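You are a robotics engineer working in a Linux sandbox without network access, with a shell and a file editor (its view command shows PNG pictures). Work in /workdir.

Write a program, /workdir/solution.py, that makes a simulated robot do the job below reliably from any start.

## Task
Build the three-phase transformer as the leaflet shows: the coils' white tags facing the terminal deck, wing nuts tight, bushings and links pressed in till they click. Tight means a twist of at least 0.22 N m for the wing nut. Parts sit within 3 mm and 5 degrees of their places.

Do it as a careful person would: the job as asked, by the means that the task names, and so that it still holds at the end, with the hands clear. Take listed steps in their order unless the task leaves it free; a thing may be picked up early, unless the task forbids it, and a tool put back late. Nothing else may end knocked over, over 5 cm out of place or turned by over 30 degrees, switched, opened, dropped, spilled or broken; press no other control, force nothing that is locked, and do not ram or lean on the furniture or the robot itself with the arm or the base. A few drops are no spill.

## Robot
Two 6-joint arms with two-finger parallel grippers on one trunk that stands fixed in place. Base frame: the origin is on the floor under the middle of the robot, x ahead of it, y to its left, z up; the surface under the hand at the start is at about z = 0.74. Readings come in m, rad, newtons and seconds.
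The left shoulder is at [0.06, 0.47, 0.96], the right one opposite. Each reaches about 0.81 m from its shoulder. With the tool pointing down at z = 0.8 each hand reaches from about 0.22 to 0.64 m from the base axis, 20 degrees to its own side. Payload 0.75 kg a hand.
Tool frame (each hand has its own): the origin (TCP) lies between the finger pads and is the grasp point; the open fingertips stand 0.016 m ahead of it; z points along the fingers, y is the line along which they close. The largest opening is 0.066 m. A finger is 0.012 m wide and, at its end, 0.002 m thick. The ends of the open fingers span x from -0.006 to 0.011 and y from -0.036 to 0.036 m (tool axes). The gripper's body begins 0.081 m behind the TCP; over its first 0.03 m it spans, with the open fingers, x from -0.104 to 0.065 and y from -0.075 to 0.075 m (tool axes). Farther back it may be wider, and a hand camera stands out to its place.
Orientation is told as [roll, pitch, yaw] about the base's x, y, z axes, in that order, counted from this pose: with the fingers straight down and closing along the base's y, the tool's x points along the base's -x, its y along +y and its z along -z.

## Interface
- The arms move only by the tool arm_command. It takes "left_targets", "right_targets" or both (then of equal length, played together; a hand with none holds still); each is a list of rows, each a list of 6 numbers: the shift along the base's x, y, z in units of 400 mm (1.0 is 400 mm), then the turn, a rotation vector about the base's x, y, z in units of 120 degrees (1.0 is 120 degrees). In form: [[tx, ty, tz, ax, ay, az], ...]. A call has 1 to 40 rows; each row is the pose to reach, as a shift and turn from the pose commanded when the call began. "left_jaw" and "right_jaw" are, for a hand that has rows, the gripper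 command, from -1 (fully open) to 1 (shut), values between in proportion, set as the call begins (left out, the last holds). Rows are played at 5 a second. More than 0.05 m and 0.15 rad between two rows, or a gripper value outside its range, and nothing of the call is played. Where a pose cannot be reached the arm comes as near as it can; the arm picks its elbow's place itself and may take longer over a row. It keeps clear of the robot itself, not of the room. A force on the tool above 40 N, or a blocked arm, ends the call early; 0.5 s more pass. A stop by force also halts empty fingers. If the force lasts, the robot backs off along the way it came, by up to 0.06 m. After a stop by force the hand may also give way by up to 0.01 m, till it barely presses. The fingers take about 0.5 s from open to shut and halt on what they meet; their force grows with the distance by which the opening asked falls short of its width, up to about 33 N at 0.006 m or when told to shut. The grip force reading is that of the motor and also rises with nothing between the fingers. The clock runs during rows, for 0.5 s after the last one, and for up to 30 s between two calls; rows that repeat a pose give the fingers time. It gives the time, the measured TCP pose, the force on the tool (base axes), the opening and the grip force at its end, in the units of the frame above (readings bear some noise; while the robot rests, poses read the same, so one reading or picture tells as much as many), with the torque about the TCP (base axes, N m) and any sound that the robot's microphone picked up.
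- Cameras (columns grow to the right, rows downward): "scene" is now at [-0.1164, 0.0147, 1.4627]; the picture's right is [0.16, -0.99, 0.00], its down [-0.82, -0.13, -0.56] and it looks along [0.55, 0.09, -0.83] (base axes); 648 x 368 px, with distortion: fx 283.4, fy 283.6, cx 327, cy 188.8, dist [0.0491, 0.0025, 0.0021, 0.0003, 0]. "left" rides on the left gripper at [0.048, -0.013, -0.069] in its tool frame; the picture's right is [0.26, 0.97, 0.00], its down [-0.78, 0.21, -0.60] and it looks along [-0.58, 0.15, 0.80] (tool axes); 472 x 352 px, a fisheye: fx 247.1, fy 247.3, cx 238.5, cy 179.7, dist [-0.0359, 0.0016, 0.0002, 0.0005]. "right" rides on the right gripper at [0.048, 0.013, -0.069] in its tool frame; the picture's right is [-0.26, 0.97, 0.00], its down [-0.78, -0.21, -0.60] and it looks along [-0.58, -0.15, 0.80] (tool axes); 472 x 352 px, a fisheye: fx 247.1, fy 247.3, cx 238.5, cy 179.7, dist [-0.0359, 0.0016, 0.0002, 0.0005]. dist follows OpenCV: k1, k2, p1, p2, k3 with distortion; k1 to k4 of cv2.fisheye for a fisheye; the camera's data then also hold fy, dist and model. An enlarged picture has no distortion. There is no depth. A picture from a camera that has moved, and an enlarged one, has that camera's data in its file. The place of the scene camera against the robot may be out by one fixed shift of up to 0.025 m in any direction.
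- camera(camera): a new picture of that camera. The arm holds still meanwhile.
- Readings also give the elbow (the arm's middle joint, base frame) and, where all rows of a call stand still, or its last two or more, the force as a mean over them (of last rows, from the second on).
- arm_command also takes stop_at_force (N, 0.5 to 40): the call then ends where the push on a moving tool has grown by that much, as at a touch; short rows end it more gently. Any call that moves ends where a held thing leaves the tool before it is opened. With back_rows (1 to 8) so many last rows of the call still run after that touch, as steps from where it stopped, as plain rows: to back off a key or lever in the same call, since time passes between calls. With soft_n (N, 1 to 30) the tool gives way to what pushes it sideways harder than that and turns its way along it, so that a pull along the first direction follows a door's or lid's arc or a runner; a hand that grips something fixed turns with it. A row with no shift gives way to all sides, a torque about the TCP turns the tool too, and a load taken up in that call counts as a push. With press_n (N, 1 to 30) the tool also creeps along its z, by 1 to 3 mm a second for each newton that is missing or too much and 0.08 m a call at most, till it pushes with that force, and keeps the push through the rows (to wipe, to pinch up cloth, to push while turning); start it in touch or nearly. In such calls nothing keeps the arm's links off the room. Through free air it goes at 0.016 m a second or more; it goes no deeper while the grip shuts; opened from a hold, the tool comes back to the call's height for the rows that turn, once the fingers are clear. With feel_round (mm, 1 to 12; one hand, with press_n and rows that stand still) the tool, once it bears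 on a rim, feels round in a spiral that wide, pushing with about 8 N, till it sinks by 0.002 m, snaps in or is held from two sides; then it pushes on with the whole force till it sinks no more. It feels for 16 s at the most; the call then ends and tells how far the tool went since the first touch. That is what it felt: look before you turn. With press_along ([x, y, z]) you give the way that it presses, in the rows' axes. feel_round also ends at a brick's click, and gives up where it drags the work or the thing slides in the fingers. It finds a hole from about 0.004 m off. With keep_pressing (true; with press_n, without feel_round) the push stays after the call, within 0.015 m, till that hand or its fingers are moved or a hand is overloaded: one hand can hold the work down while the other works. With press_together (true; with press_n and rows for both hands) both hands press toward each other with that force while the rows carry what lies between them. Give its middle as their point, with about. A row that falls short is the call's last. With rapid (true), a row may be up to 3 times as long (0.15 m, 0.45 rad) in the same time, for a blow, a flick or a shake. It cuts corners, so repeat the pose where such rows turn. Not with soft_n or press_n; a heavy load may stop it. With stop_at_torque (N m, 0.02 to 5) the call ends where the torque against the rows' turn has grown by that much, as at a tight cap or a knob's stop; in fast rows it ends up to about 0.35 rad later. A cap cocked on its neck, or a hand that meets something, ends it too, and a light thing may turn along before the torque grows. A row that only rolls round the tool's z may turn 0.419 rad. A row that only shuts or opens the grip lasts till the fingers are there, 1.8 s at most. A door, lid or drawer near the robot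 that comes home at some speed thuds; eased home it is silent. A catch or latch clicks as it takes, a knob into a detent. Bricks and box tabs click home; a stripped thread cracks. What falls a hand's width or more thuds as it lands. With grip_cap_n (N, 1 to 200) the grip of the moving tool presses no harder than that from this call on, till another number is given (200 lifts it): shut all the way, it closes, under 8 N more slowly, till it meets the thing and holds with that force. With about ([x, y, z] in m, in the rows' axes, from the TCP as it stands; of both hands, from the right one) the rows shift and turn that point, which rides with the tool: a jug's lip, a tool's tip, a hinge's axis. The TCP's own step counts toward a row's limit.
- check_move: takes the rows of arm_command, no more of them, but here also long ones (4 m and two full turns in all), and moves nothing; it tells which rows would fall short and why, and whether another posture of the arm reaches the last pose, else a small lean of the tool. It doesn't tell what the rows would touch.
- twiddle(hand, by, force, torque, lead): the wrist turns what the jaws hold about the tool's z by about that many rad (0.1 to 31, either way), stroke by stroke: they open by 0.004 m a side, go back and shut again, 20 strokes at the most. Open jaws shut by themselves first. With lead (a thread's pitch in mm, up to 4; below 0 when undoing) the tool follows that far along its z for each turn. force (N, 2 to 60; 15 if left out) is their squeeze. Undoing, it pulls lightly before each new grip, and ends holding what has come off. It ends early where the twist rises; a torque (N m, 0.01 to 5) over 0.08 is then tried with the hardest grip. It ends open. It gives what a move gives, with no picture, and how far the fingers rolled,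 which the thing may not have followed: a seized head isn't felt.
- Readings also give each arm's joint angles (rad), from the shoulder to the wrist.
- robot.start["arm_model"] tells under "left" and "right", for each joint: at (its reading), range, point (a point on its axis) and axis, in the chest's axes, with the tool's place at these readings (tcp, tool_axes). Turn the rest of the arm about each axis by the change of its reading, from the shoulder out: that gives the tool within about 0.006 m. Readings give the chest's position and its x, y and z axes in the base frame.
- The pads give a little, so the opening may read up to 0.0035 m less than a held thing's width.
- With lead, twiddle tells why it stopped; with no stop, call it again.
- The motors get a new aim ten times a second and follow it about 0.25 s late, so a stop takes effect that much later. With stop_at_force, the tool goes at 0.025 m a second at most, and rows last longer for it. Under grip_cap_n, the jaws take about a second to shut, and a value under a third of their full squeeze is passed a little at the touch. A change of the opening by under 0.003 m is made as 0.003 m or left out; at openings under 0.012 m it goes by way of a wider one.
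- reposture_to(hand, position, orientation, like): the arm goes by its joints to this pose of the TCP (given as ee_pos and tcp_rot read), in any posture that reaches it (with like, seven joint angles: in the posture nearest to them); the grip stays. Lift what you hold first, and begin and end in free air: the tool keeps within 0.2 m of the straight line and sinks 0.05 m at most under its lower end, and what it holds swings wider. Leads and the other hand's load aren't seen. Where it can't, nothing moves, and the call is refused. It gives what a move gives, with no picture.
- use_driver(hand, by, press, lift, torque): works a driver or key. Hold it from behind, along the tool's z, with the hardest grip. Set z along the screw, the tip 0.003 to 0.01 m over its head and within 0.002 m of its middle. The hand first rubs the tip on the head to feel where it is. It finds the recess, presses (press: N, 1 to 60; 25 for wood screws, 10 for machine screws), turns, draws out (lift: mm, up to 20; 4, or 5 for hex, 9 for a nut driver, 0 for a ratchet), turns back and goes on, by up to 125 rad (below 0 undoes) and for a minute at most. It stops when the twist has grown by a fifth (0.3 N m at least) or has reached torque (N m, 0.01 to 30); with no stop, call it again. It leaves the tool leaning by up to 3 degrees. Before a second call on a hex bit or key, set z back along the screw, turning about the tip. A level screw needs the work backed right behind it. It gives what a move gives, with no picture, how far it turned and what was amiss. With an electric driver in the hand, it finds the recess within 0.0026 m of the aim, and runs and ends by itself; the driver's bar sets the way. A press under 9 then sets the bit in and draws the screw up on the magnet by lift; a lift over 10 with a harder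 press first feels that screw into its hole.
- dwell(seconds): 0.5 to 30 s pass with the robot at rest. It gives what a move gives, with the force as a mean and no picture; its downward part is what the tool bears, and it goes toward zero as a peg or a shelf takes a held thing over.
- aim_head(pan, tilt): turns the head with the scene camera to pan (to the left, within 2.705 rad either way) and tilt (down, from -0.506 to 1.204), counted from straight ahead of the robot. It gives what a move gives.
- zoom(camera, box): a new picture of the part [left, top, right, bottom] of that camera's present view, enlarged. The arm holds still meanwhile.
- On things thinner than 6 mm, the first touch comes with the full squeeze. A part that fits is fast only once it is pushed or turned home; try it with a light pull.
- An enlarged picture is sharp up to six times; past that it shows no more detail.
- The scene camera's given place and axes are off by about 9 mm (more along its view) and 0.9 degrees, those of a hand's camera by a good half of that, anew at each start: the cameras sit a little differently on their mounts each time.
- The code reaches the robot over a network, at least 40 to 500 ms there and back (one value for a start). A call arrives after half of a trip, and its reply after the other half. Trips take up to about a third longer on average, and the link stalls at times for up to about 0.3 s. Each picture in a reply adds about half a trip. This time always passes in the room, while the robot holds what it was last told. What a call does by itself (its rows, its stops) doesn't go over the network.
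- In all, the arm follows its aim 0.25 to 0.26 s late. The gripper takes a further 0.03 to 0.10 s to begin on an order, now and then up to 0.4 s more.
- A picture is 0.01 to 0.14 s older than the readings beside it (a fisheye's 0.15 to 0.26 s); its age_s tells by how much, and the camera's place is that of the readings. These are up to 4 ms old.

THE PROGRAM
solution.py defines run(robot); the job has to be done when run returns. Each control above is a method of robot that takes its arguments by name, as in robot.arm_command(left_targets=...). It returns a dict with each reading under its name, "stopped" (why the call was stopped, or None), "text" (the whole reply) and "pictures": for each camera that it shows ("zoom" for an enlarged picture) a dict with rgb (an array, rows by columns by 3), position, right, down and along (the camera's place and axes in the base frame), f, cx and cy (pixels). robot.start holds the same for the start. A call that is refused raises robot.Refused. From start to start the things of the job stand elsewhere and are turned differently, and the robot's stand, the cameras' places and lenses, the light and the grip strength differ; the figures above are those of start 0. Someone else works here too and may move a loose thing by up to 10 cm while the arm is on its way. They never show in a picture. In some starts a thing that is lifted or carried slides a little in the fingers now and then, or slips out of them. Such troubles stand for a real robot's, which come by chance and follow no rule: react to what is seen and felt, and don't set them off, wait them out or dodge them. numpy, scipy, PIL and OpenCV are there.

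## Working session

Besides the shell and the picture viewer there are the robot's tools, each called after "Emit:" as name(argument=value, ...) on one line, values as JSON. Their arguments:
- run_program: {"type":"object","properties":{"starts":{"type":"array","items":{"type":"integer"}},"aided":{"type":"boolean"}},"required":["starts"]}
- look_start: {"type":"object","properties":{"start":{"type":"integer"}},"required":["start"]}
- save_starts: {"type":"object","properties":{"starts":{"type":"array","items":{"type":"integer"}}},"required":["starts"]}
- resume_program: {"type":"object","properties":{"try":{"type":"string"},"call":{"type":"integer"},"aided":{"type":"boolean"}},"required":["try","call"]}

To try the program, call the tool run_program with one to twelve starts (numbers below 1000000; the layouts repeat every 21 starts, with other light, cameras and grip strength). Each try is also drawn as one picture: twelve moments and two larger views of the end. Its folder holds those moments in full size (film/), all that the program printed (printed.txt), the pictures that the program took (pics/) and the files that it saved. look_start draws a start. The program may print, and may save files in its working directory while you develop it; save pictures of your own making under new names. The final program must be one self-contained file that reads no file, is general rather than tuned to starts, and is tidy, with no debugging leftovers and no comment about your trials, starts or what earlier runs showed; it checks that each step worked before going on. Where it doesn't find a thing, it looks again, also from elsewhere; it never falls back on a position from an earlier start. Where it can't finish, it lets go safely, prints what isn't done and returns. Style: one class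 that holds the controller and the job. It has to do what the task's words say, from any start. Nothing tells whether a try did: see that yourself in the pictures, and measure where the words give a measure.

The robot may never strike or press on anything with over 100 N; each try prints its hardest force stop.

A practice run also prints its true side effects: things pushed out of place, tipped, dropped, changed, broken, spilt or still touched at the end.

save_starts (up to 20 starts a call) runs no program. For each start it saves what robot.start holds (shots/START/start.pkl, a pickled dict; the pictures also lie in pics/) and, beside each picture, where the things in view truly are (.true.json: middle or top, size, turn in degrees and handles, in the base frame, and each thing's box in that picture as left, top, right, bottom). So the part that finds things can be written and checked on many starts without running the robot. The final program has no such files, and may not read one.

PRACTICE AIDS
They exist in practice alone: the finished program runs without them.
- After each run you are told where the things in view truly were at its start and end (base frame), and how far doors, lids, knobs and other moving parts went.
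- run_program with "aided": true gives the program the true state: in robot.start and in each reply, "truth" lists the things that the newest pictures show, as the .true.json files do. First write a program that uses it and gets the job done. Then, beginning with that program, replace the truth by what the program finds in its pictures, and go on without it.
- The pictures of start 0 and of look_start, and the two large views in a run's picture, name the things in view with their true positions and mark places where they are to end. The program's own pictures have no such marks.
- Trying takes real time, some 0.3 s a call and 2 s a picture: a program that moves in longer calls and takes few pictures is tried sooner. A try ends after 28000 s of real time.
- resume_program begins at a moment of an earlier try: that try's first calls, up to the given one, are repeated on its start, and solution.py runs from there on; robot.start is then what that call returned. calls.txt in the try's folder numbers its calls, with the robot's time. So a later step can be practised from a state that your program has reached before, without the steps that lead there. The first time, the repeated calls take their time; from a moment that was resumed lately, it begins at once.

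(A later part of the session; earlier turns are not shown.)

Emit:
run_program(starts=[116,105,106,107,108,109,110,111,112,113,114,115], aided=false)

```text
start 116: the program ran to its end; ended at 3062 s after 935 calls; force stops 0; side effects: none; picture: runs/039_start116/film.png
truly, at the start (base frame, m): end ring middle [0.54, 0.207, 0.745], turned -93.0 degrees; inner coil middle [0.351, 0.1, 0.772], turned 173.0 degrees; yellow outer coil middle [0.632, 0.21, 0.768], turned -176.0 degrees; end ring middle [0.701, 0.351, 0.745], turned -131.0 degrees; inner coil middle [0.341, -0.014, 0.772], turned -80.0 degrees; green outer coil middle [0.588, 0.409, 0.768], turned 89.0 degrees; end ring middle [0.273, 0.185, 0.745], turned -171.0 degrees; inner coil middle [0.418, 0.49, 0.772], turned 98.0 degrees; red outer coil middle [0.465, 0.336, 0.768], turned -51.0 degrees; top yoke middle [0.314, -0.293, 0.75], turned -97.0 degrees; plug-in bushing middle [0.55, -0.239, 0.753], turned 126.0 degrees; plug-in bushing middle [0.48, -0.177, 0.753], turned 80.0 degrees; plug-in bushing middle [0.491, -0.436, 0.753], turned 176.0 degrees; wing nut middle [0.621, 0.037, 0.748], turned 56.0 degrees; star link middle [0.419, 0.049, 0.747], turned 114.0 degrees; wing nut middle [0.389, -0.262, 0.748], turned -93.0 degrees
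truly, at the end (base frame, m): end ring middle [0.57, 0.02, 0.779], turned -3.0 degrees; inner coil middle [0.57, 0.088, 0.817], turned 35.0 degrees; yellow outer coil middle [0.571, 0.089, 0.813], turned -89.0 degrees; end ring middle [0.57, 0.089, 0.779], turned 125.0 degrees; inner coil middle [0.57, -0.048, 0.817], turned 171.0 degrees; green outer coil middle [0.57, 0.021, 0.813], turned -90.0 degrees; end ring middle [0.569, -0.048, 0.779], turned -171.0 degrees; inner coil middle [0.57, 0.02, 0.817], turned -120.0 degrees; red outer coil middle [0.57, -0.047, 0.813], turned -89.0 degrees; top yoke middle [0.576, 0.021, 0.885], turned 95.0 degrees; plug-in bushing middle [0.55, -0.239, 0.753], turned 126.0 degrees; plug-in bushing middle [0.391, -0.463, 0.753], turned -166.0 degrees; plug-in bushing middle [0.323, -0.001, 0.753], turned 30.0 degrees; wing nut middle [0.618, 0.184, 0.748], turned 133.0 degrees; star link middle [0.419, 0.049, 0.747], turned 114.0 degrees; wing nut middle [0.389, -0.262, 0.748], turned -93.0 degrees
yoke: the hand did not rise
yoke: the part is not where it was thought to be
yoke: the part is not where it was thought to be
yoke: the part is not where it was thought to be
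yoke: no part is within reach
yoke: no part is within reach
yoke: the part is not where it was thought to be
Stopped: dev: enough tries
Not done: yoke, nut, nut, bushing, bushing, bushing, link, link

start 105: the program ran to its end; ended at 2495 s after 1317 calls; force stops 0; side effects: none; picture: runs/039_start105/film.png
truly, at the start (base frame, m): end ring middle [0.421, 0.236, 0.745], turned 22.0 degrees; inner coil middle [0.503, 0.188, 0.772], turned 63.0 degrees; yellow outer coil middle [0.601, 0.123, 0.768], turned -165.0 degrees; end ring middle [0.351, 0.111, 0.745], turned 70.0 degrees; inner coil middle [0.625, 0.268, 0.772], turned 170.0 degrees; green outer coil middle [0.544, 0.402, 0.768], turned -27.0 degrees; end ring middle [0.505, 0.278, 0.745], turned -84.0 degrees; inner coil middle [0.452, 0.415, 0.772], turned -179.0 degrees; red outer coil middle [0.641, -0.012, 0.768], turned 44.0 degrees; top yoke middle [0.526, -0.48, 0.75], turned 83.0 degrees; plug-in bushing middle [0.629, -0.204, 0.753], turned -85.0 degrees; plug-in bushing middle [0.537, -0.317, 0.753], turned 82.0 degrees; plug-in bushing middle [0.37, -0.125, 0.753], turned 18.0 degrees; wing nut middle [0.623, -0.274, 0.748], turned -82.0 degrees; star link middle [0.598, -0.411, 0.747], turned -17.0 degrees; wing nut middle [0.362, -0.442, 0.748], turned -126.0 degrees
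truly, at the end (base frame, m): end ring middle [0.569, -0.012, 0.779], turned -131.0 degrees; inner coil middle [0.569, -0.081, 0.817], turned -101.0 degrees; yellow outer coil middle [0.569, -0.011, 0.813], turned -90.0 degrees; end ring middle [0.569, -0.081, 0.779], turned 57.0 degrees; inner coil middle [0.569, -0.012, 0.817], turned 116.0 degrees; green outer coil middle [0.569, -0.08, 0.813], turned -89.0 degrees; end ring middle [0.57, -0.148, 0.779], turned -144.0 degrees; inner coil middle [0.569, -0.148, 0.817], turned -3.0 degrees; red outer coil middle [0.569, -0.148, 0.813], turned -90.0 degrees; top yoke middle [0.569, -0.08, 0.862], turned 90.0 degrees; plug-in bushing middle [0.506, -0.012, 0.789], turned -56.0 degrees; plug-in bushing middle [0.506, -0.08, 0.789], turned -171.0 degrees; plug-in bushing middle [0.506, -0.148, 0.789], turned 166.0 degrees; wing nut middle [0.57, -0.012, 0.884], turned 81.0 degrees; star link middle [0.472, -0.046, 0.78], turned 91.0 degrees; wing nut middle [0.57, -0.148, 0.884], turned -178.0 degrees
ring: the part is not where it was thought to be
inner: the part slipped out of the fingers
nut: the part slipped out of the fingers
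The transformer is built.

start 106: the program ran to its end; ended at 2156 s after 1289 calls; force stops 1, the hardest at 40 N; side effects: none; picture: runs/039_start106/film.png
truly, at the start (base frame, m): end ring middle [0.534, 0.268, 0.745], turned -31.0 degrees; inner coil middle [0.569, -0.359, 0.772], turned -69.0 degrees; yellow outer coil middle [0.664, 0.177, 0.768], turned -170.0 degrees; end ring middle [0.551, 0.032, 0.745], turned -59.0 degrees; inner coil middle [0.313, 0.018, 0.772], turned 87.0 degrees; green outer coil middle [0.572, 0.16, 0.768], turned 177.0 degrees; end ring middle [0.426, 0.27, 0.745], turned -109.0 degrees; inner coil middle [0.636, 0.009, 0.772], turned 13.0 degrees; red outer coil middle [0.449, 0.015, 0.768], turned -149.0 degrees; top yoke middle [0.578, -0.495, 0.75], turned -128.0 degrees; plug-in bushing middle [0.336, -0.358, 0.753], turned 45.0 degrees; plug-in bushing middle [0.47, -0.37, 0.753], turned 168.0 degrees; plug-in bushing middle [0.352, -0.46, 0.753], turned 69.0 degrees; wing nut middle [0.293, -0.142, 0.748], turned -51.0 degrees; star link middle [0.42, -0.612, 0.747], turned -121.0 degrees; wing nut middle [0.638, -0.331, 0.748], turned -96.0 degrees
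truly, at the end (base frame, m): end ring middle [0.57, -0.181, 0.779], turned -32.0 degrees; inner coil middle [0.57, -0.112, 0.817], turned -160.0 degrees; yellow outer coil middle [0.57, -0.112, 0.813], turned -90.0 degrees; end ring middle [0.57, -0.248, 0.779], turned -152.0 degrees; inner coil middle [0.57, -0.181, 0.817], turned 40.0 degrees; green outer coil middle [0.57, -0.182, 0.813], turned -90.0 degrees; end ring middle [0.57, -0.112, 0.779], turned 175.0 degrees; inner coil middle [0.57, -0.249, 0.817], turned -61.0 degrees; red outer coil middle [0.571, -0.249, 0.813], turned -93.0 degrees; top yoke middle [0.57, -0.18, 0.862], turned -90.0 degrees; plug-in bushing middle [0.506, -0.248, 0.789], turned -77.0 degrees; plug-in bushing middle [0.506, -0.18, 0.789], turned 120.0 degrees; plug-in bushing middle [0.506, -0.112, 0.789], turned 166.0 degrees; wing nut middle [0.57, -0.112, 0.884], turned 41.0 degrees; star link middle [0.472, -0.146, 0.78], turned 90.0 degrees; wing nut middle [0.57, -0.248, 0.884], turned 179.0 degrees
ring: the grip is not sound
link: the part does not go in
The transformer is built.

start 107: the program ran to its end; ended at 2060 s after 1178 calls; force stops 0; side effects: none; picture: runs/039_start107/film.png
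truly, at the start (base frame, m): end ring middle [0.254, 0.412, 0.745], turned 14.0 degrees; inner coil middle [0.513, 0.624, 0.772], turned 136.0 degrees; yellow outer coil middle [0.762, 0.409, 0.768], turned -120.0 degrees; end ring middle [0.31, 0.283, 0.745], turned 43.0 degrees; inner coil middle [0.405, 0.143, 0.772], turned 143.0 degrees; green outer coil middle [0.59, 0.442, 0.768], turned 127.0 degrees; end ring middle [0.362, 0.513, 0.745], turned -23.0 degrees; inner coil middle [0.554, 0.556, 0.772], turned -4.0 degrees; red outer coil middle [0.493, 0.304, 0.768], turned 40.0 degrees; top yoke middle [0.633, -0.092, 0.75], turned -98.0 degrees; plug-in bushing middle [0.318, 0.204, 0.753], turned -167.0 degrees; plug-in bushing middle [0.583, -0.348, 0.753], turned -163.0 degrees; plug-in bushing middle [0.286, -0.21, 0.753], turned -140.0 degrees; wing nut middle [0.441, -0.036, 0.748], turned 96.0 degrees; star link middle [0.375, -0.221, 0.747], turned -137.0 degrees; wing nut middle [0.533, -0.133, 0.748], turned -43.0 degrees
truly, at the end (base frame, m): end ring middle [0.57, 0.052, 0.779], turned -77.0 degrees; inner coil middle [0.571, 0.188, 0.817], turned 91.0 degrees; yellow outer coil middle [0.57, 0.188, 0.813], turned -91.0 degrees; end ring middle [0.57, 0.188, 0.779], turned -122.0 degrees; inner coil middle [0.571, 0.119, 0.817], turned 34.0 degrees; green outer coil middle [0.57, 0.119, 0.813], turned -89.0 degrees; end ring middle [0.57, 0.12, 0.779], turned 127.0 degrees; inner coil middle [0.569, 0.052, 0.817], turned 37.0 degrees; red outer coil middle [0.569, 0.051, 0.813], turned -91.0 degrees; top yoke middle [0.569, 0.12, 0.862], turned 90.0 degrees; plug-in bushing middle [0.506, 0.12, 0.789], turned -165.0 degrees; plug-in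 bushing middle [0.506, 0.052, 0.789], turned -158.0 degrees; plug-in bushing middle [0.506, 0.188, 0.789], turned 76.0 degrees; wing nut middle [0.57, 0.052, 0.884], turned 128.0 degrees; star link middle [0.472, 0.086, 0.78], turned 89.0 degrees; wing nut middle [0.57, 0.188, 0.884], turned -4.0 degrees
The transformer is built.

start 108: the program ran to its end; ended at 2087 s after 1250 calls; force stops 0; side effects: none; picture: runs/039_start108/film.png
truly, at the start (base frame, m): end ring middle [0.374, 0.116, 0.745], turned 35.0 degrees; inner coil middle [0.67, 0.032, 0.772], turned 35.0 degrees; yellow outer coil middle [0.677, 0.157, 0.768], turned -71.0 degrees; end ring middle [0.538, 0.371, 0.745], turned 15.0 degrees; inner coil middle [0.461, -0.136, 0.772], turned 9.0 degrees; green outer coil middle [0.666, 0.345, 0.768], turned -114.0 degrees; end ring middle [0.441, 0.218, 0.745], turned 153.0 degrees; inner coil middle [0.506, 0.082, 0.772], turned 7.0 degrees; red outer coil middle [0.533, 0.195, 0.768], turned -109.0 degrees; top yoke middle [0.623, -0.464, 0.75], turned 10.0 degrees; plug-in bushing middle [0.42, -0.387, 0.753], turned 173.0 degrees; plug-in bushing middle [0.585, -0.554, 0.753], turned -85.0 degrees; plug-in bushing middle [0.671, -0.32, 0.753], turned 30.0 degrees; wing nut middle [0.369, -0.474, 0.748], turned -99.0 degrees; star link middle [0.536, -0.309, 0.747], turned -12.0 degrees; wing nut middle [0.423, -0.058, 0.748], turned -144.0 degrees
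truly, at the end (base frame, m): end ring middle [0.62, -0.13, 0.779], turned -54.0 degrees; inner coil middle [0.62, -0.198, 0.817], turned -159.0 degrees; yellow outer coil middle [0.621, -0.061, 0.813], turned -91.0 degrees; end ring middle [0.62, -0.061, 0.779], turned -135.0 degrees; inner coil middle [0.619, -0.13, 0.817], turned 81.0 degrees; green outer coil middle [0.62, -0.129, 0.813], turned -92.0 degrees; end ring middle [0.619, -0.198, 0.779], turned 153.0 degrees; inner coil middle [0.62, -0.061, 0.817], turned -37.0 degrees; red outer coil middle [0.62, -0.198, 0.813], turned -89.0 degrees; top yoke middle [0.619, -0.13, 0.862], turned 90.0 degrees; plug-in bushing middle [0.556, -0.13, 0.789], turned 165.0 degrees; plug-in bushing middle [0.556, -0.062, 0.789], turned 149.0 degrees; plug-in bushing middle [0.556, -0.198, 0.789], turned -95.0 degrees; wing nut middle [0.62, -0.198, 0.884], turned 158.0 degrees; star link middle [0.522, -0.096, 0.78], turned 91.0 degrees; wing nut middle [0.62, -0.062, 0.884], turned 161.0 degrees
The transformer is built.

start 109: the program ran to its end; ended at 1034 s after 529 calls; force stops 0; side effects: none; picture: runs/039_start109/film.png
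truly, at the start (base frame, m): end ring middle [0.44, 0.094, 0.745], turned -150.0 degrees; inner coil middle [0.453, -0.081, 0.772], turned 79.0 degrees; yellow outer coil middle [0.673, 0.218, 0.768], turned -146.0 degrees; end ring middle [0.315, 0.119, 0.745], turned 127.0 degrees; inner coil middle [0.452, 0.333, 0.772], turned -89.0 degrees; green outer coil middle [0.588, 0.452, 0.768], turned -163.0 degrees; end ring middle [0.571, 0.243, 0.745], turned -138.0 degrees; inner coil middle [0.528, 0.146, 0.772], turned -151.0 degrees; red outer coil middle [0.447, -0.003, 0.768], turned 103.0 degrees; top yoke middle [0.694, -0.216, 0.75], turned 100.0 degrees; plug-in bushing middle [0.527, -0.257, 0.753], turned 136.0 degrees; plug-in bushing middle [0.547, -0.499, 0.753], turned 86.0 degrees; plug-in bushing middle [0.475, -0.181, 0.753], turned -65.0 degrees; wing nut middle [0.615, -0.324, 0.748], turned -141.0 degrees; star link middle [0.458, -0.438, 0.747], turned 19.0 degrees; wing nut middle [0.403, -0.307, 0.748], turned 117.0 degrees
truly, at the end (base frame, m): end ring middle [0.621, -0.03, 0.779], turned -167.0 degrees; inner coil middle [0.62, -0.03, 0.817], turned -29.0 degrees; yellow outer coil middle [0.619, 0.038, 0.813], turned -89.0 degrees; end ring middle [0.62, 0.038, 0.779], turned -84.0 degrees; inner coil middle [0.619, 0.038, 0.817], turned 10.0 degrees; green outer coil middle [0.619, -0.03, 0.813], turned -91.0 degrees; end ring middle [0.619, -0.098, 0.779], turned -64.0 degrees; inner coil middle [0.62, -0.098, 0.817], turned -136.0 degrees; red outer coil middle [0.621, -0.098, 0.813], turned -91.0 degrees; top yoke middle [0.614, -0.253, 0.752], turned 106.0 degrees; plug-in bushing middle [0.381, -0.101, 0.753], turned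 -119.0 degrees; plug-in bushing middle [0.547, -0.499, 0.753], turned 86.0 degrees; plug-in bushing middle [0.475, -0.181, 0.753], turned -65.0 degrees; wing nut middle [0.403, 0.003, 0.748], turned -67.0 degrees; star link middle [0.458, -0.438, 0.747], turned 19.0 degrees; wing nut middle [0.403, -0.307, 0.748], turned 117.0 degrees
red: the part slipped out of the fingers
yoke: no part is within reach
yoke: no part is within reach
yoke: no part is within reach
yoke: no part is within reach
yoke: no part is within reach
yoke: no part is within reach
yoke: no part is within reach
Stopped: dev: enough tries
Not done: yoke, nut, nut, bushing, bushing, bushing, link, link

start 110: the program ran to its end; ended at 1888 s after 1180 calls; force stops 2, the hardest at 40 N; side effects: none; picture: runs/039_start110/film.png
truly, at the start (base frame, m): end ring middle [0.299, 0.331, 0.745], turned 130.0 degrees; inner coil middle [0.422, 0.01, 0.772], turned 5.0 degrees; yellow outer coil middle [0.71, 0.252, 0.768], turned 18.0 degrees; end ring middle [0.587, 0.267, 0.745], turned -119.0 degrees; inner coil middle [0.576, 0.159, 0.772], turned 54.0 degrees; green outer coil middle [0.462, 0.163, 0.768], turned -140.0 degrees; end ring middle [0.524, 0.457, 0.745], turned -20.0 degrees; inner coil middle [0.693, 0.356, 0.772], turned -63.0 degrees; red outer coil middle [0.354, -0.015, 0.768], turned 84.0 degrees; top yoke middle [0.281, -0.473, 0.75], turned 46.0 degrees; plug-in bushing middle [0.427, -0.09, 0.753], turned 56.0 degrees; plug-in bushing middle [0.412, -0.21, 0.753], turned -149.0 degrees; plug-in bushing middle [0.325, -0.125, 0.753], turned 119.0 degrees; wing nut middle [0.539, -0.415, 0.748], turned -152.0 degrees; star link middle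 [0.607, -0.278, 0.747], turned -110.0 degrees; wing nut middle [0.509, -0.209, 0.748], turned -34.0 degrees
truly, at the end (base frame, m): end ring middle [0.571, -0.099, 0.779], turned 167.0 degrees; inner coil middle [0.571, -0.031, 0.817], turned 6.0 degrees; yellow outer coil middle [0.57, 0.039, 0.813], turned -91.0 degrees; end ring middle [0.57, 0.037, 0.779], turned -87.0 degrees; inner coil middle [0.57, 0.038, 0.817], turned 73.0 degrees; green outer coil middle [0.571, -0.03, 0.813], turned -90.0 degrees; end ring middle [0.57, -0.03, 0.779], turned 8.0 degrees; inner coil middle [0.571, -0.098, 0.817], turned -57.0 degrees; red outer coil middle [0.571, -0.099, 0.813], turned -91.0 degrees; top yoke middle [0.57, -0.029, 0.862], turned -90.0 degrees; plug-in bushing middle [0.506, -0.098, 0.789], turned 166.0 degrees; plug-in bushing middle [0.506, 0.038, 0.789], turned -164.0 degrees; plug-in bushing middle [0.506, -0.03, 0.789], turned -180.0 degrees; wing nut middle [0.57, 0.038, 0.884], turned 88.0 degrees; star link middle [0.472, 0.004, 0.78], turned 91.0 degrees; wing nut middle [0.57, -0.098, 0.884], turned 169.0 degrees
ring: the part slipped out of the fingers
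green: the part slipped out of the fingers
yoke: the part slipped out of the fingers
bushing: the part does not sit right
The transformer is built.

start 111: the program ran to its end; ended at 2252 s after 807 calls; force stops 0; side effects: none; picture: runs/039_start111/film.png
truly, at the start (base frame, m): end ring middle [0.486, 0.285, 0.745], turned -78.0 degrees; inner coil middle [0.446, 0.203, 0.772], turned -80.0 degrees; yellow outer coil middle [0.58, 0.331, 0.768], turned 9.0 degrees; end ring middle [0.351, 0.214, 0.745], turned -120.0 degrees; inner coil middle [0.687, 0.482, 0.772], turned -142.0 degrees; green outer coil middle [0.769, 0.315, 0.768], turned -158.0 degrees; end ring middle [0.223, 0.289, 0.745], turned -96.0 degrees; inner coil middle [0.473, 0.432, 0.772], turned 119.0 degrees; red outer coil middle [0.368, -0.024, 0.768], turned 92.0 degrees; top yoke middle [0.644, -0.144, 0.75], turned 95.0 degrees; plug-in bushing middle [0.615, 0.178, 0.753], turned 176.0 degrees; plug-in bushing middle [0.511, -0.241, 0.753], turned -117.0 degrees; plug-in bushing middle [0.501, -0.156, 0.753], turned 104.0 degrees; wing nut middle [0.369, 0.056, 0.748], turned 142.0 degrees; star link middle [0.363, -0.237, 0.747], turned -14.0 degrees; wing nut middle [0.669, -0.27, 0.748], turned -26.0 degrees
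truly, at the end (base frame, m): end ring middle [0.57, 0.087, 0.779], turned -78.0 degrees; inner coil middle [0.446, 0.203, 0.772], turned -80.0 degrees; yellow outer coil middle [0.58, 0.331, 0.768], turned 9.0 degrees; end ring middle [0.57, 0.02, 0.779], turned 168.0 degrees; inner coil middle [0.687, 0.482, 0.772], turned -142.0 degrees; green outer coil middle [0.769, 0.315, 0.768], turned -158.0 degrees; end ring middle [0.223, 0.289, 0.745], turned -96.0 degrees; inner coil middle [0.473, 0.432, 0.772], turned 119.0 degrees; red outer coil middle [0.368, -0.024, 0.768], turned 92.0 degrees; top yoke middle [0.632, -0.179, 0.75], turned 96.0 degrees; plug-in bushing middle [0.615, 0.178, 0.753], turned 176.0 degrees; plug-in bushing middle [0.511, -0.241, 0.753], turned -117.0 degrees; plug-in bushing middle [0.501, -0.156, 0.753], turned 104.0 degrees; wing nut middle [0.369, 0.056, 0.748], turned 142.0 degrees; star link middle [0.363, -0.237, 0.747], turned -14.0 degrees; wing nut middle [0.334, -0.141, 0.748], turned -146.0 degrees
ring: no part is within reach
ring: no part is within reach
ring: no part is within reach
ring: no part is within reach
ring: no part is within reach
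ring: no part is within reach
ring: no part is within reach
Stopped: dev: enough tries
Not done: ring, inner, inner, inner, green, yellow, red, yoke, nut, nut, bushing, bushing, bushing, link, link

start 112: the program ran to its end; ended at 2265 s after 1403 calls; force stops 1, the hardest at 40 N; side effects: none; picture: runs/039_start112/film.png
truly, at the start (base frame, m): end ring middle [0.376, -0.064, 0.745], turned 6.0 degrees; inner coil middle [0.602, 0.239, 0.772], turned -8.0 degrees; yellow outer coil middle [0.446, 0.156, 0.768], turned -38.0 degrees; end ring middle [0.497, 0.277, 0.745], turned -51.0 degrees; inner coil middle [0.522, 0.174, 0.772], turned -4.0 degrees; green outer coil middle [0.614, 0.394, 0.768], turned 24.0 degrees; end ring middle [0.32, 0.355, 0.745], turned -88.0 degrees; inner coil middle [0.354, 0.186, 0.772], turned -96.0 degrees; red outer coil middle [0.601, 0.126, 0.768], turned 52.0 degrees; top yoke middle [0.688, -0.394, 0.75], turned 70.0 degrees; plug-in bushing middle [0.604, -0.263, 0.753], turned 3.0 degrees; plug-in bushing middle [0.461, -0.258, 0.753], turned 47.0 degrees; plug-in bushing middle [0.296, -0.334, 0.753], turned -147.0 degrees; wing nut middle [0.334, 0.043, 0.748], turned -21.0 degrees; star link middle [0.549, -0.474, 0.747], turned -116.0 degrees; wing nut middle [0.398, -0.22, 0.748], turned -106.0 degrees
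truly, at the end (base frame, m): end ring middle [0.569, -0.081, 0.779], turned 52.0 degrees; inner coil middle [0.57, -0.149, 0.817], turned 98.0 degrees; yellow outer coil middle [0.571, -0.012, 0.813], turned -89.0 degrees; end ring middle [0.57, -0.012, 0.779], turned -5.0 degrees; inner coil middle [0.57, -0.012, 0.817], turned -97.0 degrees; green outer coil middle [0.569, -0.081, 0.813], turned -89.0 degrees; end ring middle [0.57, -0.149, 0.779], turned -87.0 degrees; inner coil middle [0.57, -0.08, 0.817], turned 125.0 degrees; red outer coil middle [0.571, -0.148, 0.813], turned -90.0 degrees; top yoke middle [0.571, -0.08, 0.862], turned 90.0 degrees; plug-in bushing middle [0.506, -0.012, 0.789], turned -16.0 degrees; plug-in bushing middle [0.506, -0.148, 0.789], turned 180.0 degrees; plug-in bushing middle [0.506, -0.08, 0.789], turned 150.0 degrees; wing nut middle [0.57, -0.012, 0.884], turned 23.0 degrees; star link middle [0.472, -0.114, 0.78], turned 91.0 degrees; wing nut middle [0.57, -0.148, 0.884], turned -179.0 degrees
bushing: the part does not go in
bushing: the part does not go in
The transformer is built.

start 113: the program ran to its end; ended at 2391 s after 1336 calls; force stops 0; side effects: none; picture: runs/039_start113/film.png
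truly, at the start (base frame, m): end ring middle [0.531, 0.27, 0.745], turned -25.0 degrees; inner coil middle [0.602, 0.36, 0.772], turned -166.0 degrees; yellow outer coil middle [0.393, 0.134, 0.768], turned 34.0 degrees; end ring middle [0.634, 0.166, 0.745], turned -54.0 degrees; inner coil middle [0.342, 0.288, 0.772], turned 168.0 degrees; green outer coil middle [0.74, 0.407, 0.768], turned -174.0 degrees; end ring middle [0.284, 0.378, 0.745], turned 90.0 degrees; inner coil middle [0.384, 0.217, 0.772], turned 30.0 degrees; red outer coil middle [0.637, 0.274, 0.768], turned -115.0 degrees; top yoke middle [0.731, -0.291, 0.75], turned 123.0 degrees; plug-in bushing middle [0.598, -0.333, 0.753], turned 25.0 degrees; plug-in bushing middle [0.382, -0.004, 0.753], turned -149.0 degrees; plug-in bushing middle [0.612, -0.403, 0.753], turned -141.0 degrees; wing nut middle [0.512, -0.159, 0.748], turned -91.0 degrees; star link middle [0.629, -0.056, 0.747], turned 73.0 degrees; wing nut middle [0.455, -0.231, 0.748], turned 122.0 degrees
truly, at the end (base frame, m): end ring middle [0.569, 0.02, 0.779], turned 62.0 degrees; inner coil middle [0.57, -0.048, 0.817], turned -103.0 degrees; yellow outer coil middle [0.569, 0.088, 0.813], turned -90.0 degrees; end ring middle [0.57, -0.049, 0.779], turned 67.0 degrees; inner coil middle [0.57, 0.02, 0.817], turned 16.0 degrees; green outer coil middle [0.57, 0.019, 0.813], turned -91.0 degrees; end ring middle [0.57, 0.087, 0.779], turned 135.0 degrees; inner coil middle [0.57, 0.088, 0.817], turned -103.0 degrees; red outer coil middle [0.57, -0.049, 0.813], turned -90.0 degrees; top yoke middle [0.569, 0.02, 0.862], turned 90.0 degrees; plug-in bushing middle [0.506, 0.088, 0.789], turned -116.0 degrees; plug-in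 bushing middle [0.506, 0.02, 0.789], turned -165.0 degrees; plug-in bushing middle [0.506, -0.048, 0.789], turned -179.0 degrees; wing nut middle [0.57, 0.088, 0.884], turned 113.0 degrees; star link middle [0.472, -0.014, 0.78], turned 91.0 degrees; wing nut middle [0.57, -0.048, 0.884], turned 86.0 degrees
link: the part slipped out of the fingers
yoke: the grip is not sound
yoke: the grip is not sound
nut: the part slipped out of the fingers
nut: the part slipped out of the fingers
link: the part slipped out of the fingers
The transformer is built.

start 114: the program ran to its end; ended at 2211 s after 1152 calls; force stops 0; side effects: none; picture: runs/039_start114/film.png
truly, at the start (base frame, m): end ring middle [0.477, 0.222, 0.745], turned 46.0 degrees; inner coil middle [0.484, -0.15, 0.772], turned 170.0 degrees; yellow outer coil middle [0.641, 0.29, 0.768], turned -57.0 degrees; end ring middle [0.367, 0.253, 0.745], turned 74.0 degrees; inner coil middle [0.593, 0.474, 0.772], turned -163.0 degrees; green outer coil middle [0.674, 0.448, 0.768], turned 47.0 degrees; end ring middle [0.356, 0.361, 0.745], turned 17.0 degrees; inner coil middle [0.388, 0.169, 0.772], turned -78.0 degrees; red outer coil middle [0.526, 0.324, 0.768], turned -120.0 degrees; top yoke middle [0.692, -0.338, 0.75], turned -1.0 degrees; plug-in bushing middle [0.368, -0.014, 0.753], turned -174.0 degrees; plug-in bushing middle [0.55, -0.386, 0.753], turned 3.0 degrees; plug-in bushing middle [0.681, -0.28, 0.753], turned -87.0 degrees; wing nut middle [0.375, 0.1, 0.748], turned 72.0 degrees; star link middle [0.31, -0.379, 0.747], turned 167.0 degrees; wing nut middle [0.511, -0.231, 0.748], turned 174.0 degrees
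truly, at the end (base frame, m): end ring middle [0.57, -0.048, 0.779], turned -14.0 degrees; inner coil middle [0.57, -0.047, 0.817], turned 81.0 degrees; yellow outer coil middle [0.57, 0.09, 0.813], turned -90.0 degrees; end ring middle [0.57, 0.087, 0.779], turned 148.0 degrees; inner coil middle [0.57, 0.089, 0.817], turned -121.0 degrees; green outer coil middle [0.571, 0.02, 0.813], turned -91.0 degrees; end ring middle [0.57, 0.02, 0.779], turned -101.0 degrees; inner coil middle [0.57, 0.02, 0.817], turned 79.0 degrees; red outer coil middle [0.571, -0.048, 0.813], turned -90.0 degrees; top yoke middle [0.57, 0.02, 0.862], turned -91.0 degrees; plug-in bushing middle [0.506, 0.02, 0.789], turned -166.0 degrees; plug-in bushing middle [0.506, 0.088, 0.789], turned -164.0 degrees; plug-in bushing middle [0.506, -0.048, 0.789], turned 158.0 degrees; wing nut middle [0.57, 0.088, 0.884], turned -138.0 degrees; star link middle [0.472, -0.014, 0.78], turned 91.0 degrees; wing nut middle [0.57, -0.048, 0.884], turned 96.0 degrees
red: the part does not sit right
The transformer is built.

start 115: the program ran to its end; ended at 2444 s after 1287 calls; force stops 1, the hardest at 40 N; side effects: none; picture: runs/039_start115/film.png
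truly, at the start (base frame, m): end ring middle [0.333, 0.005, 0.745], turned -159.0 degrees; inner coil middle [0.437, 0.356, 0.772], turned 116.0 degrees; yellow outer coil middle [0.504, 0.224, 0.768], turned 5.0 degrees; end ring middle [0.31, 0.109, 0.745], turned 101.0 degrees; inner coil middle [0.578, 0.242, 0.772], turned -100.0 degrees; green outer coil middle [0.659, 0.268, 0.768], turned 115.0 degrees; end ring middle [0.588, 0.11, 0.745], turned -167.0 degrees; inner coil middle [0.574, 0.321, 0.772], turned -41.0 degrees; red outer coil middle [0.313, 0.304, 0.768], turned 111.0 degrees; top yoke middle [0.626, -0.291, 0.75], turned -111.0 degrees; plug-in bushing middle [0.36, -0.144, 0.753], turned -49.0 degrees; plug-in bushing middle [0.461, -0.272, 0.753], turned 99.0 degrees; plug-in bushing middle [0.738, -0.348, 0.753], turned 110.0 degrees; wing nut middle [0.523, -0.419, 0.748], turned -26.0 degrees; star link middle [0.531, -0.255, 0.747], turned -68.0 degrees; wing nut middle [0.378, -0.075, 0.748], turned -11.0 degrees
truly, at the end (base frame, m): end ring middle [0.569, -0.08, 0.779], turned -144.0 degrees; inner coil middle [0.57, -0.012, 0.817], turned -151.0 degrees; yellow outer coil middle [0.57, -0.013, 0.813], turned -90.0 degrees; end ring middle [0.571, -0.012, 0.779], turned -48.0 degrees; inner coil middle [0.569, -0.148, 0.817], turned -145.0 degrees; green outer coil middle [0.569, -0.08, 0.813], turned -91.0 degrees; end ring middle [0.569, -0.148, 0.779], turned -62.0 degrees; inner coil middle [0.57, -0.08, 0.817], turned 154.0 degrees; red outer coil middle [0.569, -0.149, 0.813], turned -90.0 degrees; top yoke middle [0.57, -0.08, 0.862], turned -90.0 degrees; plug-in bushing middle [0.506, -0.08, 0.789], turned 134.0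 degrees; plug-in bushing middle [0.506, -0.012, 0.789], turned -165.0 degrees; plug-in bushing middle [0.506, -0.148, 0.789], turned 128.0 degrees; wing nut middle [0.57, -0.012, 0.884], turned 109.0 degrees; star link middle [0.472, -0.046, 0.78], turned 91.0 degrees; wing nut middle [0.57, -0.148, 0.884], turned 99.0 degrees
link: the part does not click
The transformer is built.
```

```bash
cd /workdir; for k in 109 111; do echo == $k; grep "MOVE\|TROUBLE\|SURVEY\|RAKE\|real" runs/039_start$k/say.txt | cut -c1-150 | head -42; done
```

```text
== 109
[58 v25 114s] SURVEY missing []
[58 v25 114s] MOVE ring right seat d30 L0 5.1 [317. 119. 746.] h105t55 h-0t55 [621. -32. 804.] w56 a0 M10.0/12.2
[61 v26 157s] TROUBLE look round ring
[62 v27 157s] MOVE ring right seat d30 L0 5.4 [442.  93. 746.] h15t55 h-0t55 [621. -32. 804.] w56 a0 M10.7/12.2
[92 v33 215s] MOVE ring left seat d15 L0 3.5 [232.  74. 746.] h165t45 h-45t45 [621.  36. 789.] w56 a0 M9.2/12.2
[114 v40 264s] MOVE ring left relay 5.1 [575. 240. 746.] h0t26 h-60t25 [ 340. -100.  740.] w56 a0 M9.1/12.2
[130 v45 295s] MOVE ring right seat d0 L0 2.6 [ 341. -101.  746.] h-59t45 h75t45 [ 620. -100.  774.] w56 a0 M9.3/12.2
[154 v52 354s] MOVE inner right seat d0 L0 3.0 [456. -82. 772.] h120t55F h15t55F [621. -32. 785.] w39 a0 M10.7/12.2
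[178 v59 410s] MOVE inner left seat d0 L0 2.9 [458. 333. 772.] h-150t45 h-45t45 [621.  36. 785.] w39 a0 M9.8/12.2
[199 v66 454s] MOVE inner left relay 5.3 [534. 145. 772.] h-30t15 h-60t15 [320.   0. 740.] w39 a0 M10.7/12.2
[216 v71 484s] MOVE inner right seat d0 L0 2.8 [320.   2. 772.] h-30t45 h15t45 [ 620. -100.  785.] w39 a0 M10.9/12.2
[240 v78 541s] MOVE green left seat d30 L0 6.0 [596. 451. 768.] h-87t65 h-15t65 [621. -32. 815.] w58 a0 M11.2/12.2
[281 v87 613s] MOVE yellow left relay 6.9 [679. 216. 768.] h-39t65 h-105t65 [400. 220. 740.] w58 a0 M11.6/12.2
[297 v92 645s] MOVE yellow left seat d0 L0 3.1 [401. 220. 768.] h-165t45 h-45t45 [621.  36. 785.] w58 a0 M10.1/12.2
[320 v99 690s] MOVE red right relay 5.5 [451.  -4. 768.] h27t35F h-75t35F [ 320. -179.  740.] w58 a0 M11.0/12.2
[336 v104 726s] MOVE red right seat d0 L0 2.9 [ 321. -182.  768.] h149t45F h60t45F [ 620. -100.  785.] w58 a0 M8.7/12.2
[344 v106 743s] TROUBLE red: the part slipped out of the fingers
[356 v115 752s] SURVEY missing []
[356 v115 752s] MOVE red right seat d0 L0 2.9 [ 305. -174.  768.] h150t45 h60t45 [ 620. -100.  785.] w58 a0 M8.5/12.2
[393 v127 816s] MOVE yoke right slide press 4.3 [ 693. -219.  751.] h16t32 [-25. -43.   0.] w42
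[413 v130 859s] MOVE nut right rough 0.1 [ 614. -327.  748.] h-50t16F h25t16F [410.   4. 748.] w35 a0 M9.9/12.2
[429 v135 892s] MOVE yoke right slide press 4.1 [ 668. -248.  751.] h6t26 [-80.   0.   0.] w39
[451 v138 933s] MOVE bushing right rough 0.1 [ 525. -258.  753.] h-171t13 h-156t13 [357. -87. 753.] w24 a0 M9.7/12.2
[467 v143 969s] MOVE yoke right slide tow 3.3 [ 614. -254.  754.] h105t15 [-80.   0.   0.] w24
[470 v144 977s] TROUBLE yoke: no part is within reach
[481 v152 991s] SURVEY missing []
[481 v152 991s] TROUBLE yoke: no part is within reach
[489 v160 991s] SURVEY missing []
[489 v160 991s] TROUBLE yoke: no part is within reach
[497 v168 991s] SURVEY missing []
[497 v168 991s] TROUBLE yoke: no part is within reach
[505 v176 991s] SURVEY missing []
[505 v176 991s] TROUBLE yoke: no part is within reach
[513 v184 991s] SURVEY missing []
[513 v184 991s] TROUBLE yoke: no part is within reach
[521 v192 991s] SURVEY missing []
[521 v192 991s] TROUBLE yoke: no part is within reach
[529 v200 991s] SURVEY missing []
[529 v200 991s] TROUBLE Stopped: dev: enough tries
[529 v200 991s] TROUBLE Not done: yoke, nut, nut, bushing, bushing, bushing, link, link
[529 v200 991s] real 1566
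== 111
[58 v25 132s] SURVEY missing ['ring']
[91 v35 269s] MOVE yoke right slide press 4.7 [ 652. -142.  751.] h4t38F [ -8. -29.   0.] w31
[110 v38 316s] MOVE nut right rough 0.5 [ 679. -269.  748.] h64t36F h-56t36F [ 346. -149.  748.] w36 a0 M10.6/12.2
[128 v43 370s] MOVE yoke right slide press 4.6 [ 645. -166.  751.] h4t27F [ -5. -19.   0.] w43
[145 v46 407s] MOVE ring left seat d15 L0 4.1 [360. 214. 746.] h75t45 h-0t45 [578.  21. 789.] w56 a0 M8.2/12.2
[167 v52 469s] MOVE ring left seat d0 L0 2.6 [495. 286. 746.] h-75t35 h-75t35 [578.  89. 774.] w56 a0 M7.7/12.2
[204 v67 526s] SURVEY missing ['ring']
[237 v77 641s] TROUBLE ring: no part is within reach
[249 v86 650s] SURVEY missing ['ring']
[291 v104 776s] SURVEY missing ['ring']
[324 v114 888s] TROUBLE ring: no part is within reach
[336 v123 897s] SURVEY missing ['ring']
[378 v141 1022s] SURVEY missing ['ring']
[411 v151 1140s] TROUBLE ring: no part is within reach
[423 v160 1149s] SURVEY missing ['ring']
[465 v178 1271s] SURVEY missing ['ring']
[498 v188 1389s] TROUBLE ring: no part is within reach
[510 v197 1398s] SURVEY missing ['ring']
[552 v215 1519s] SURVEY missing ['ring']
[585 v225 1636s] TROUBLE ring: no part is within reach
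[597 v234 1644s] SURVEY missing ['ring']
[639 v252 1766s] SURVEY missing ['ring']
[672 v262 1880s] TROUBLE ring: no part is within reach
[684 v271 1889s] SURVEY missing ['ring']
[726 v289 2008s] SURVEY missing ['ring']
[759 v299 2123s] TROUBLE ring: no part is within reach
[771 v308 2132s] SURVEY missing ['ring']
[804 v318 2243s] TROUBLE Stopped: dev: enough tries
[807 v318 2252s] TROUBLE Not done: ring, inner, inner, inner, green, yellow, red, yoke, nut, nut, bushing, bushing, bushing, link, link
[807 v318 2252s] real 2551
```

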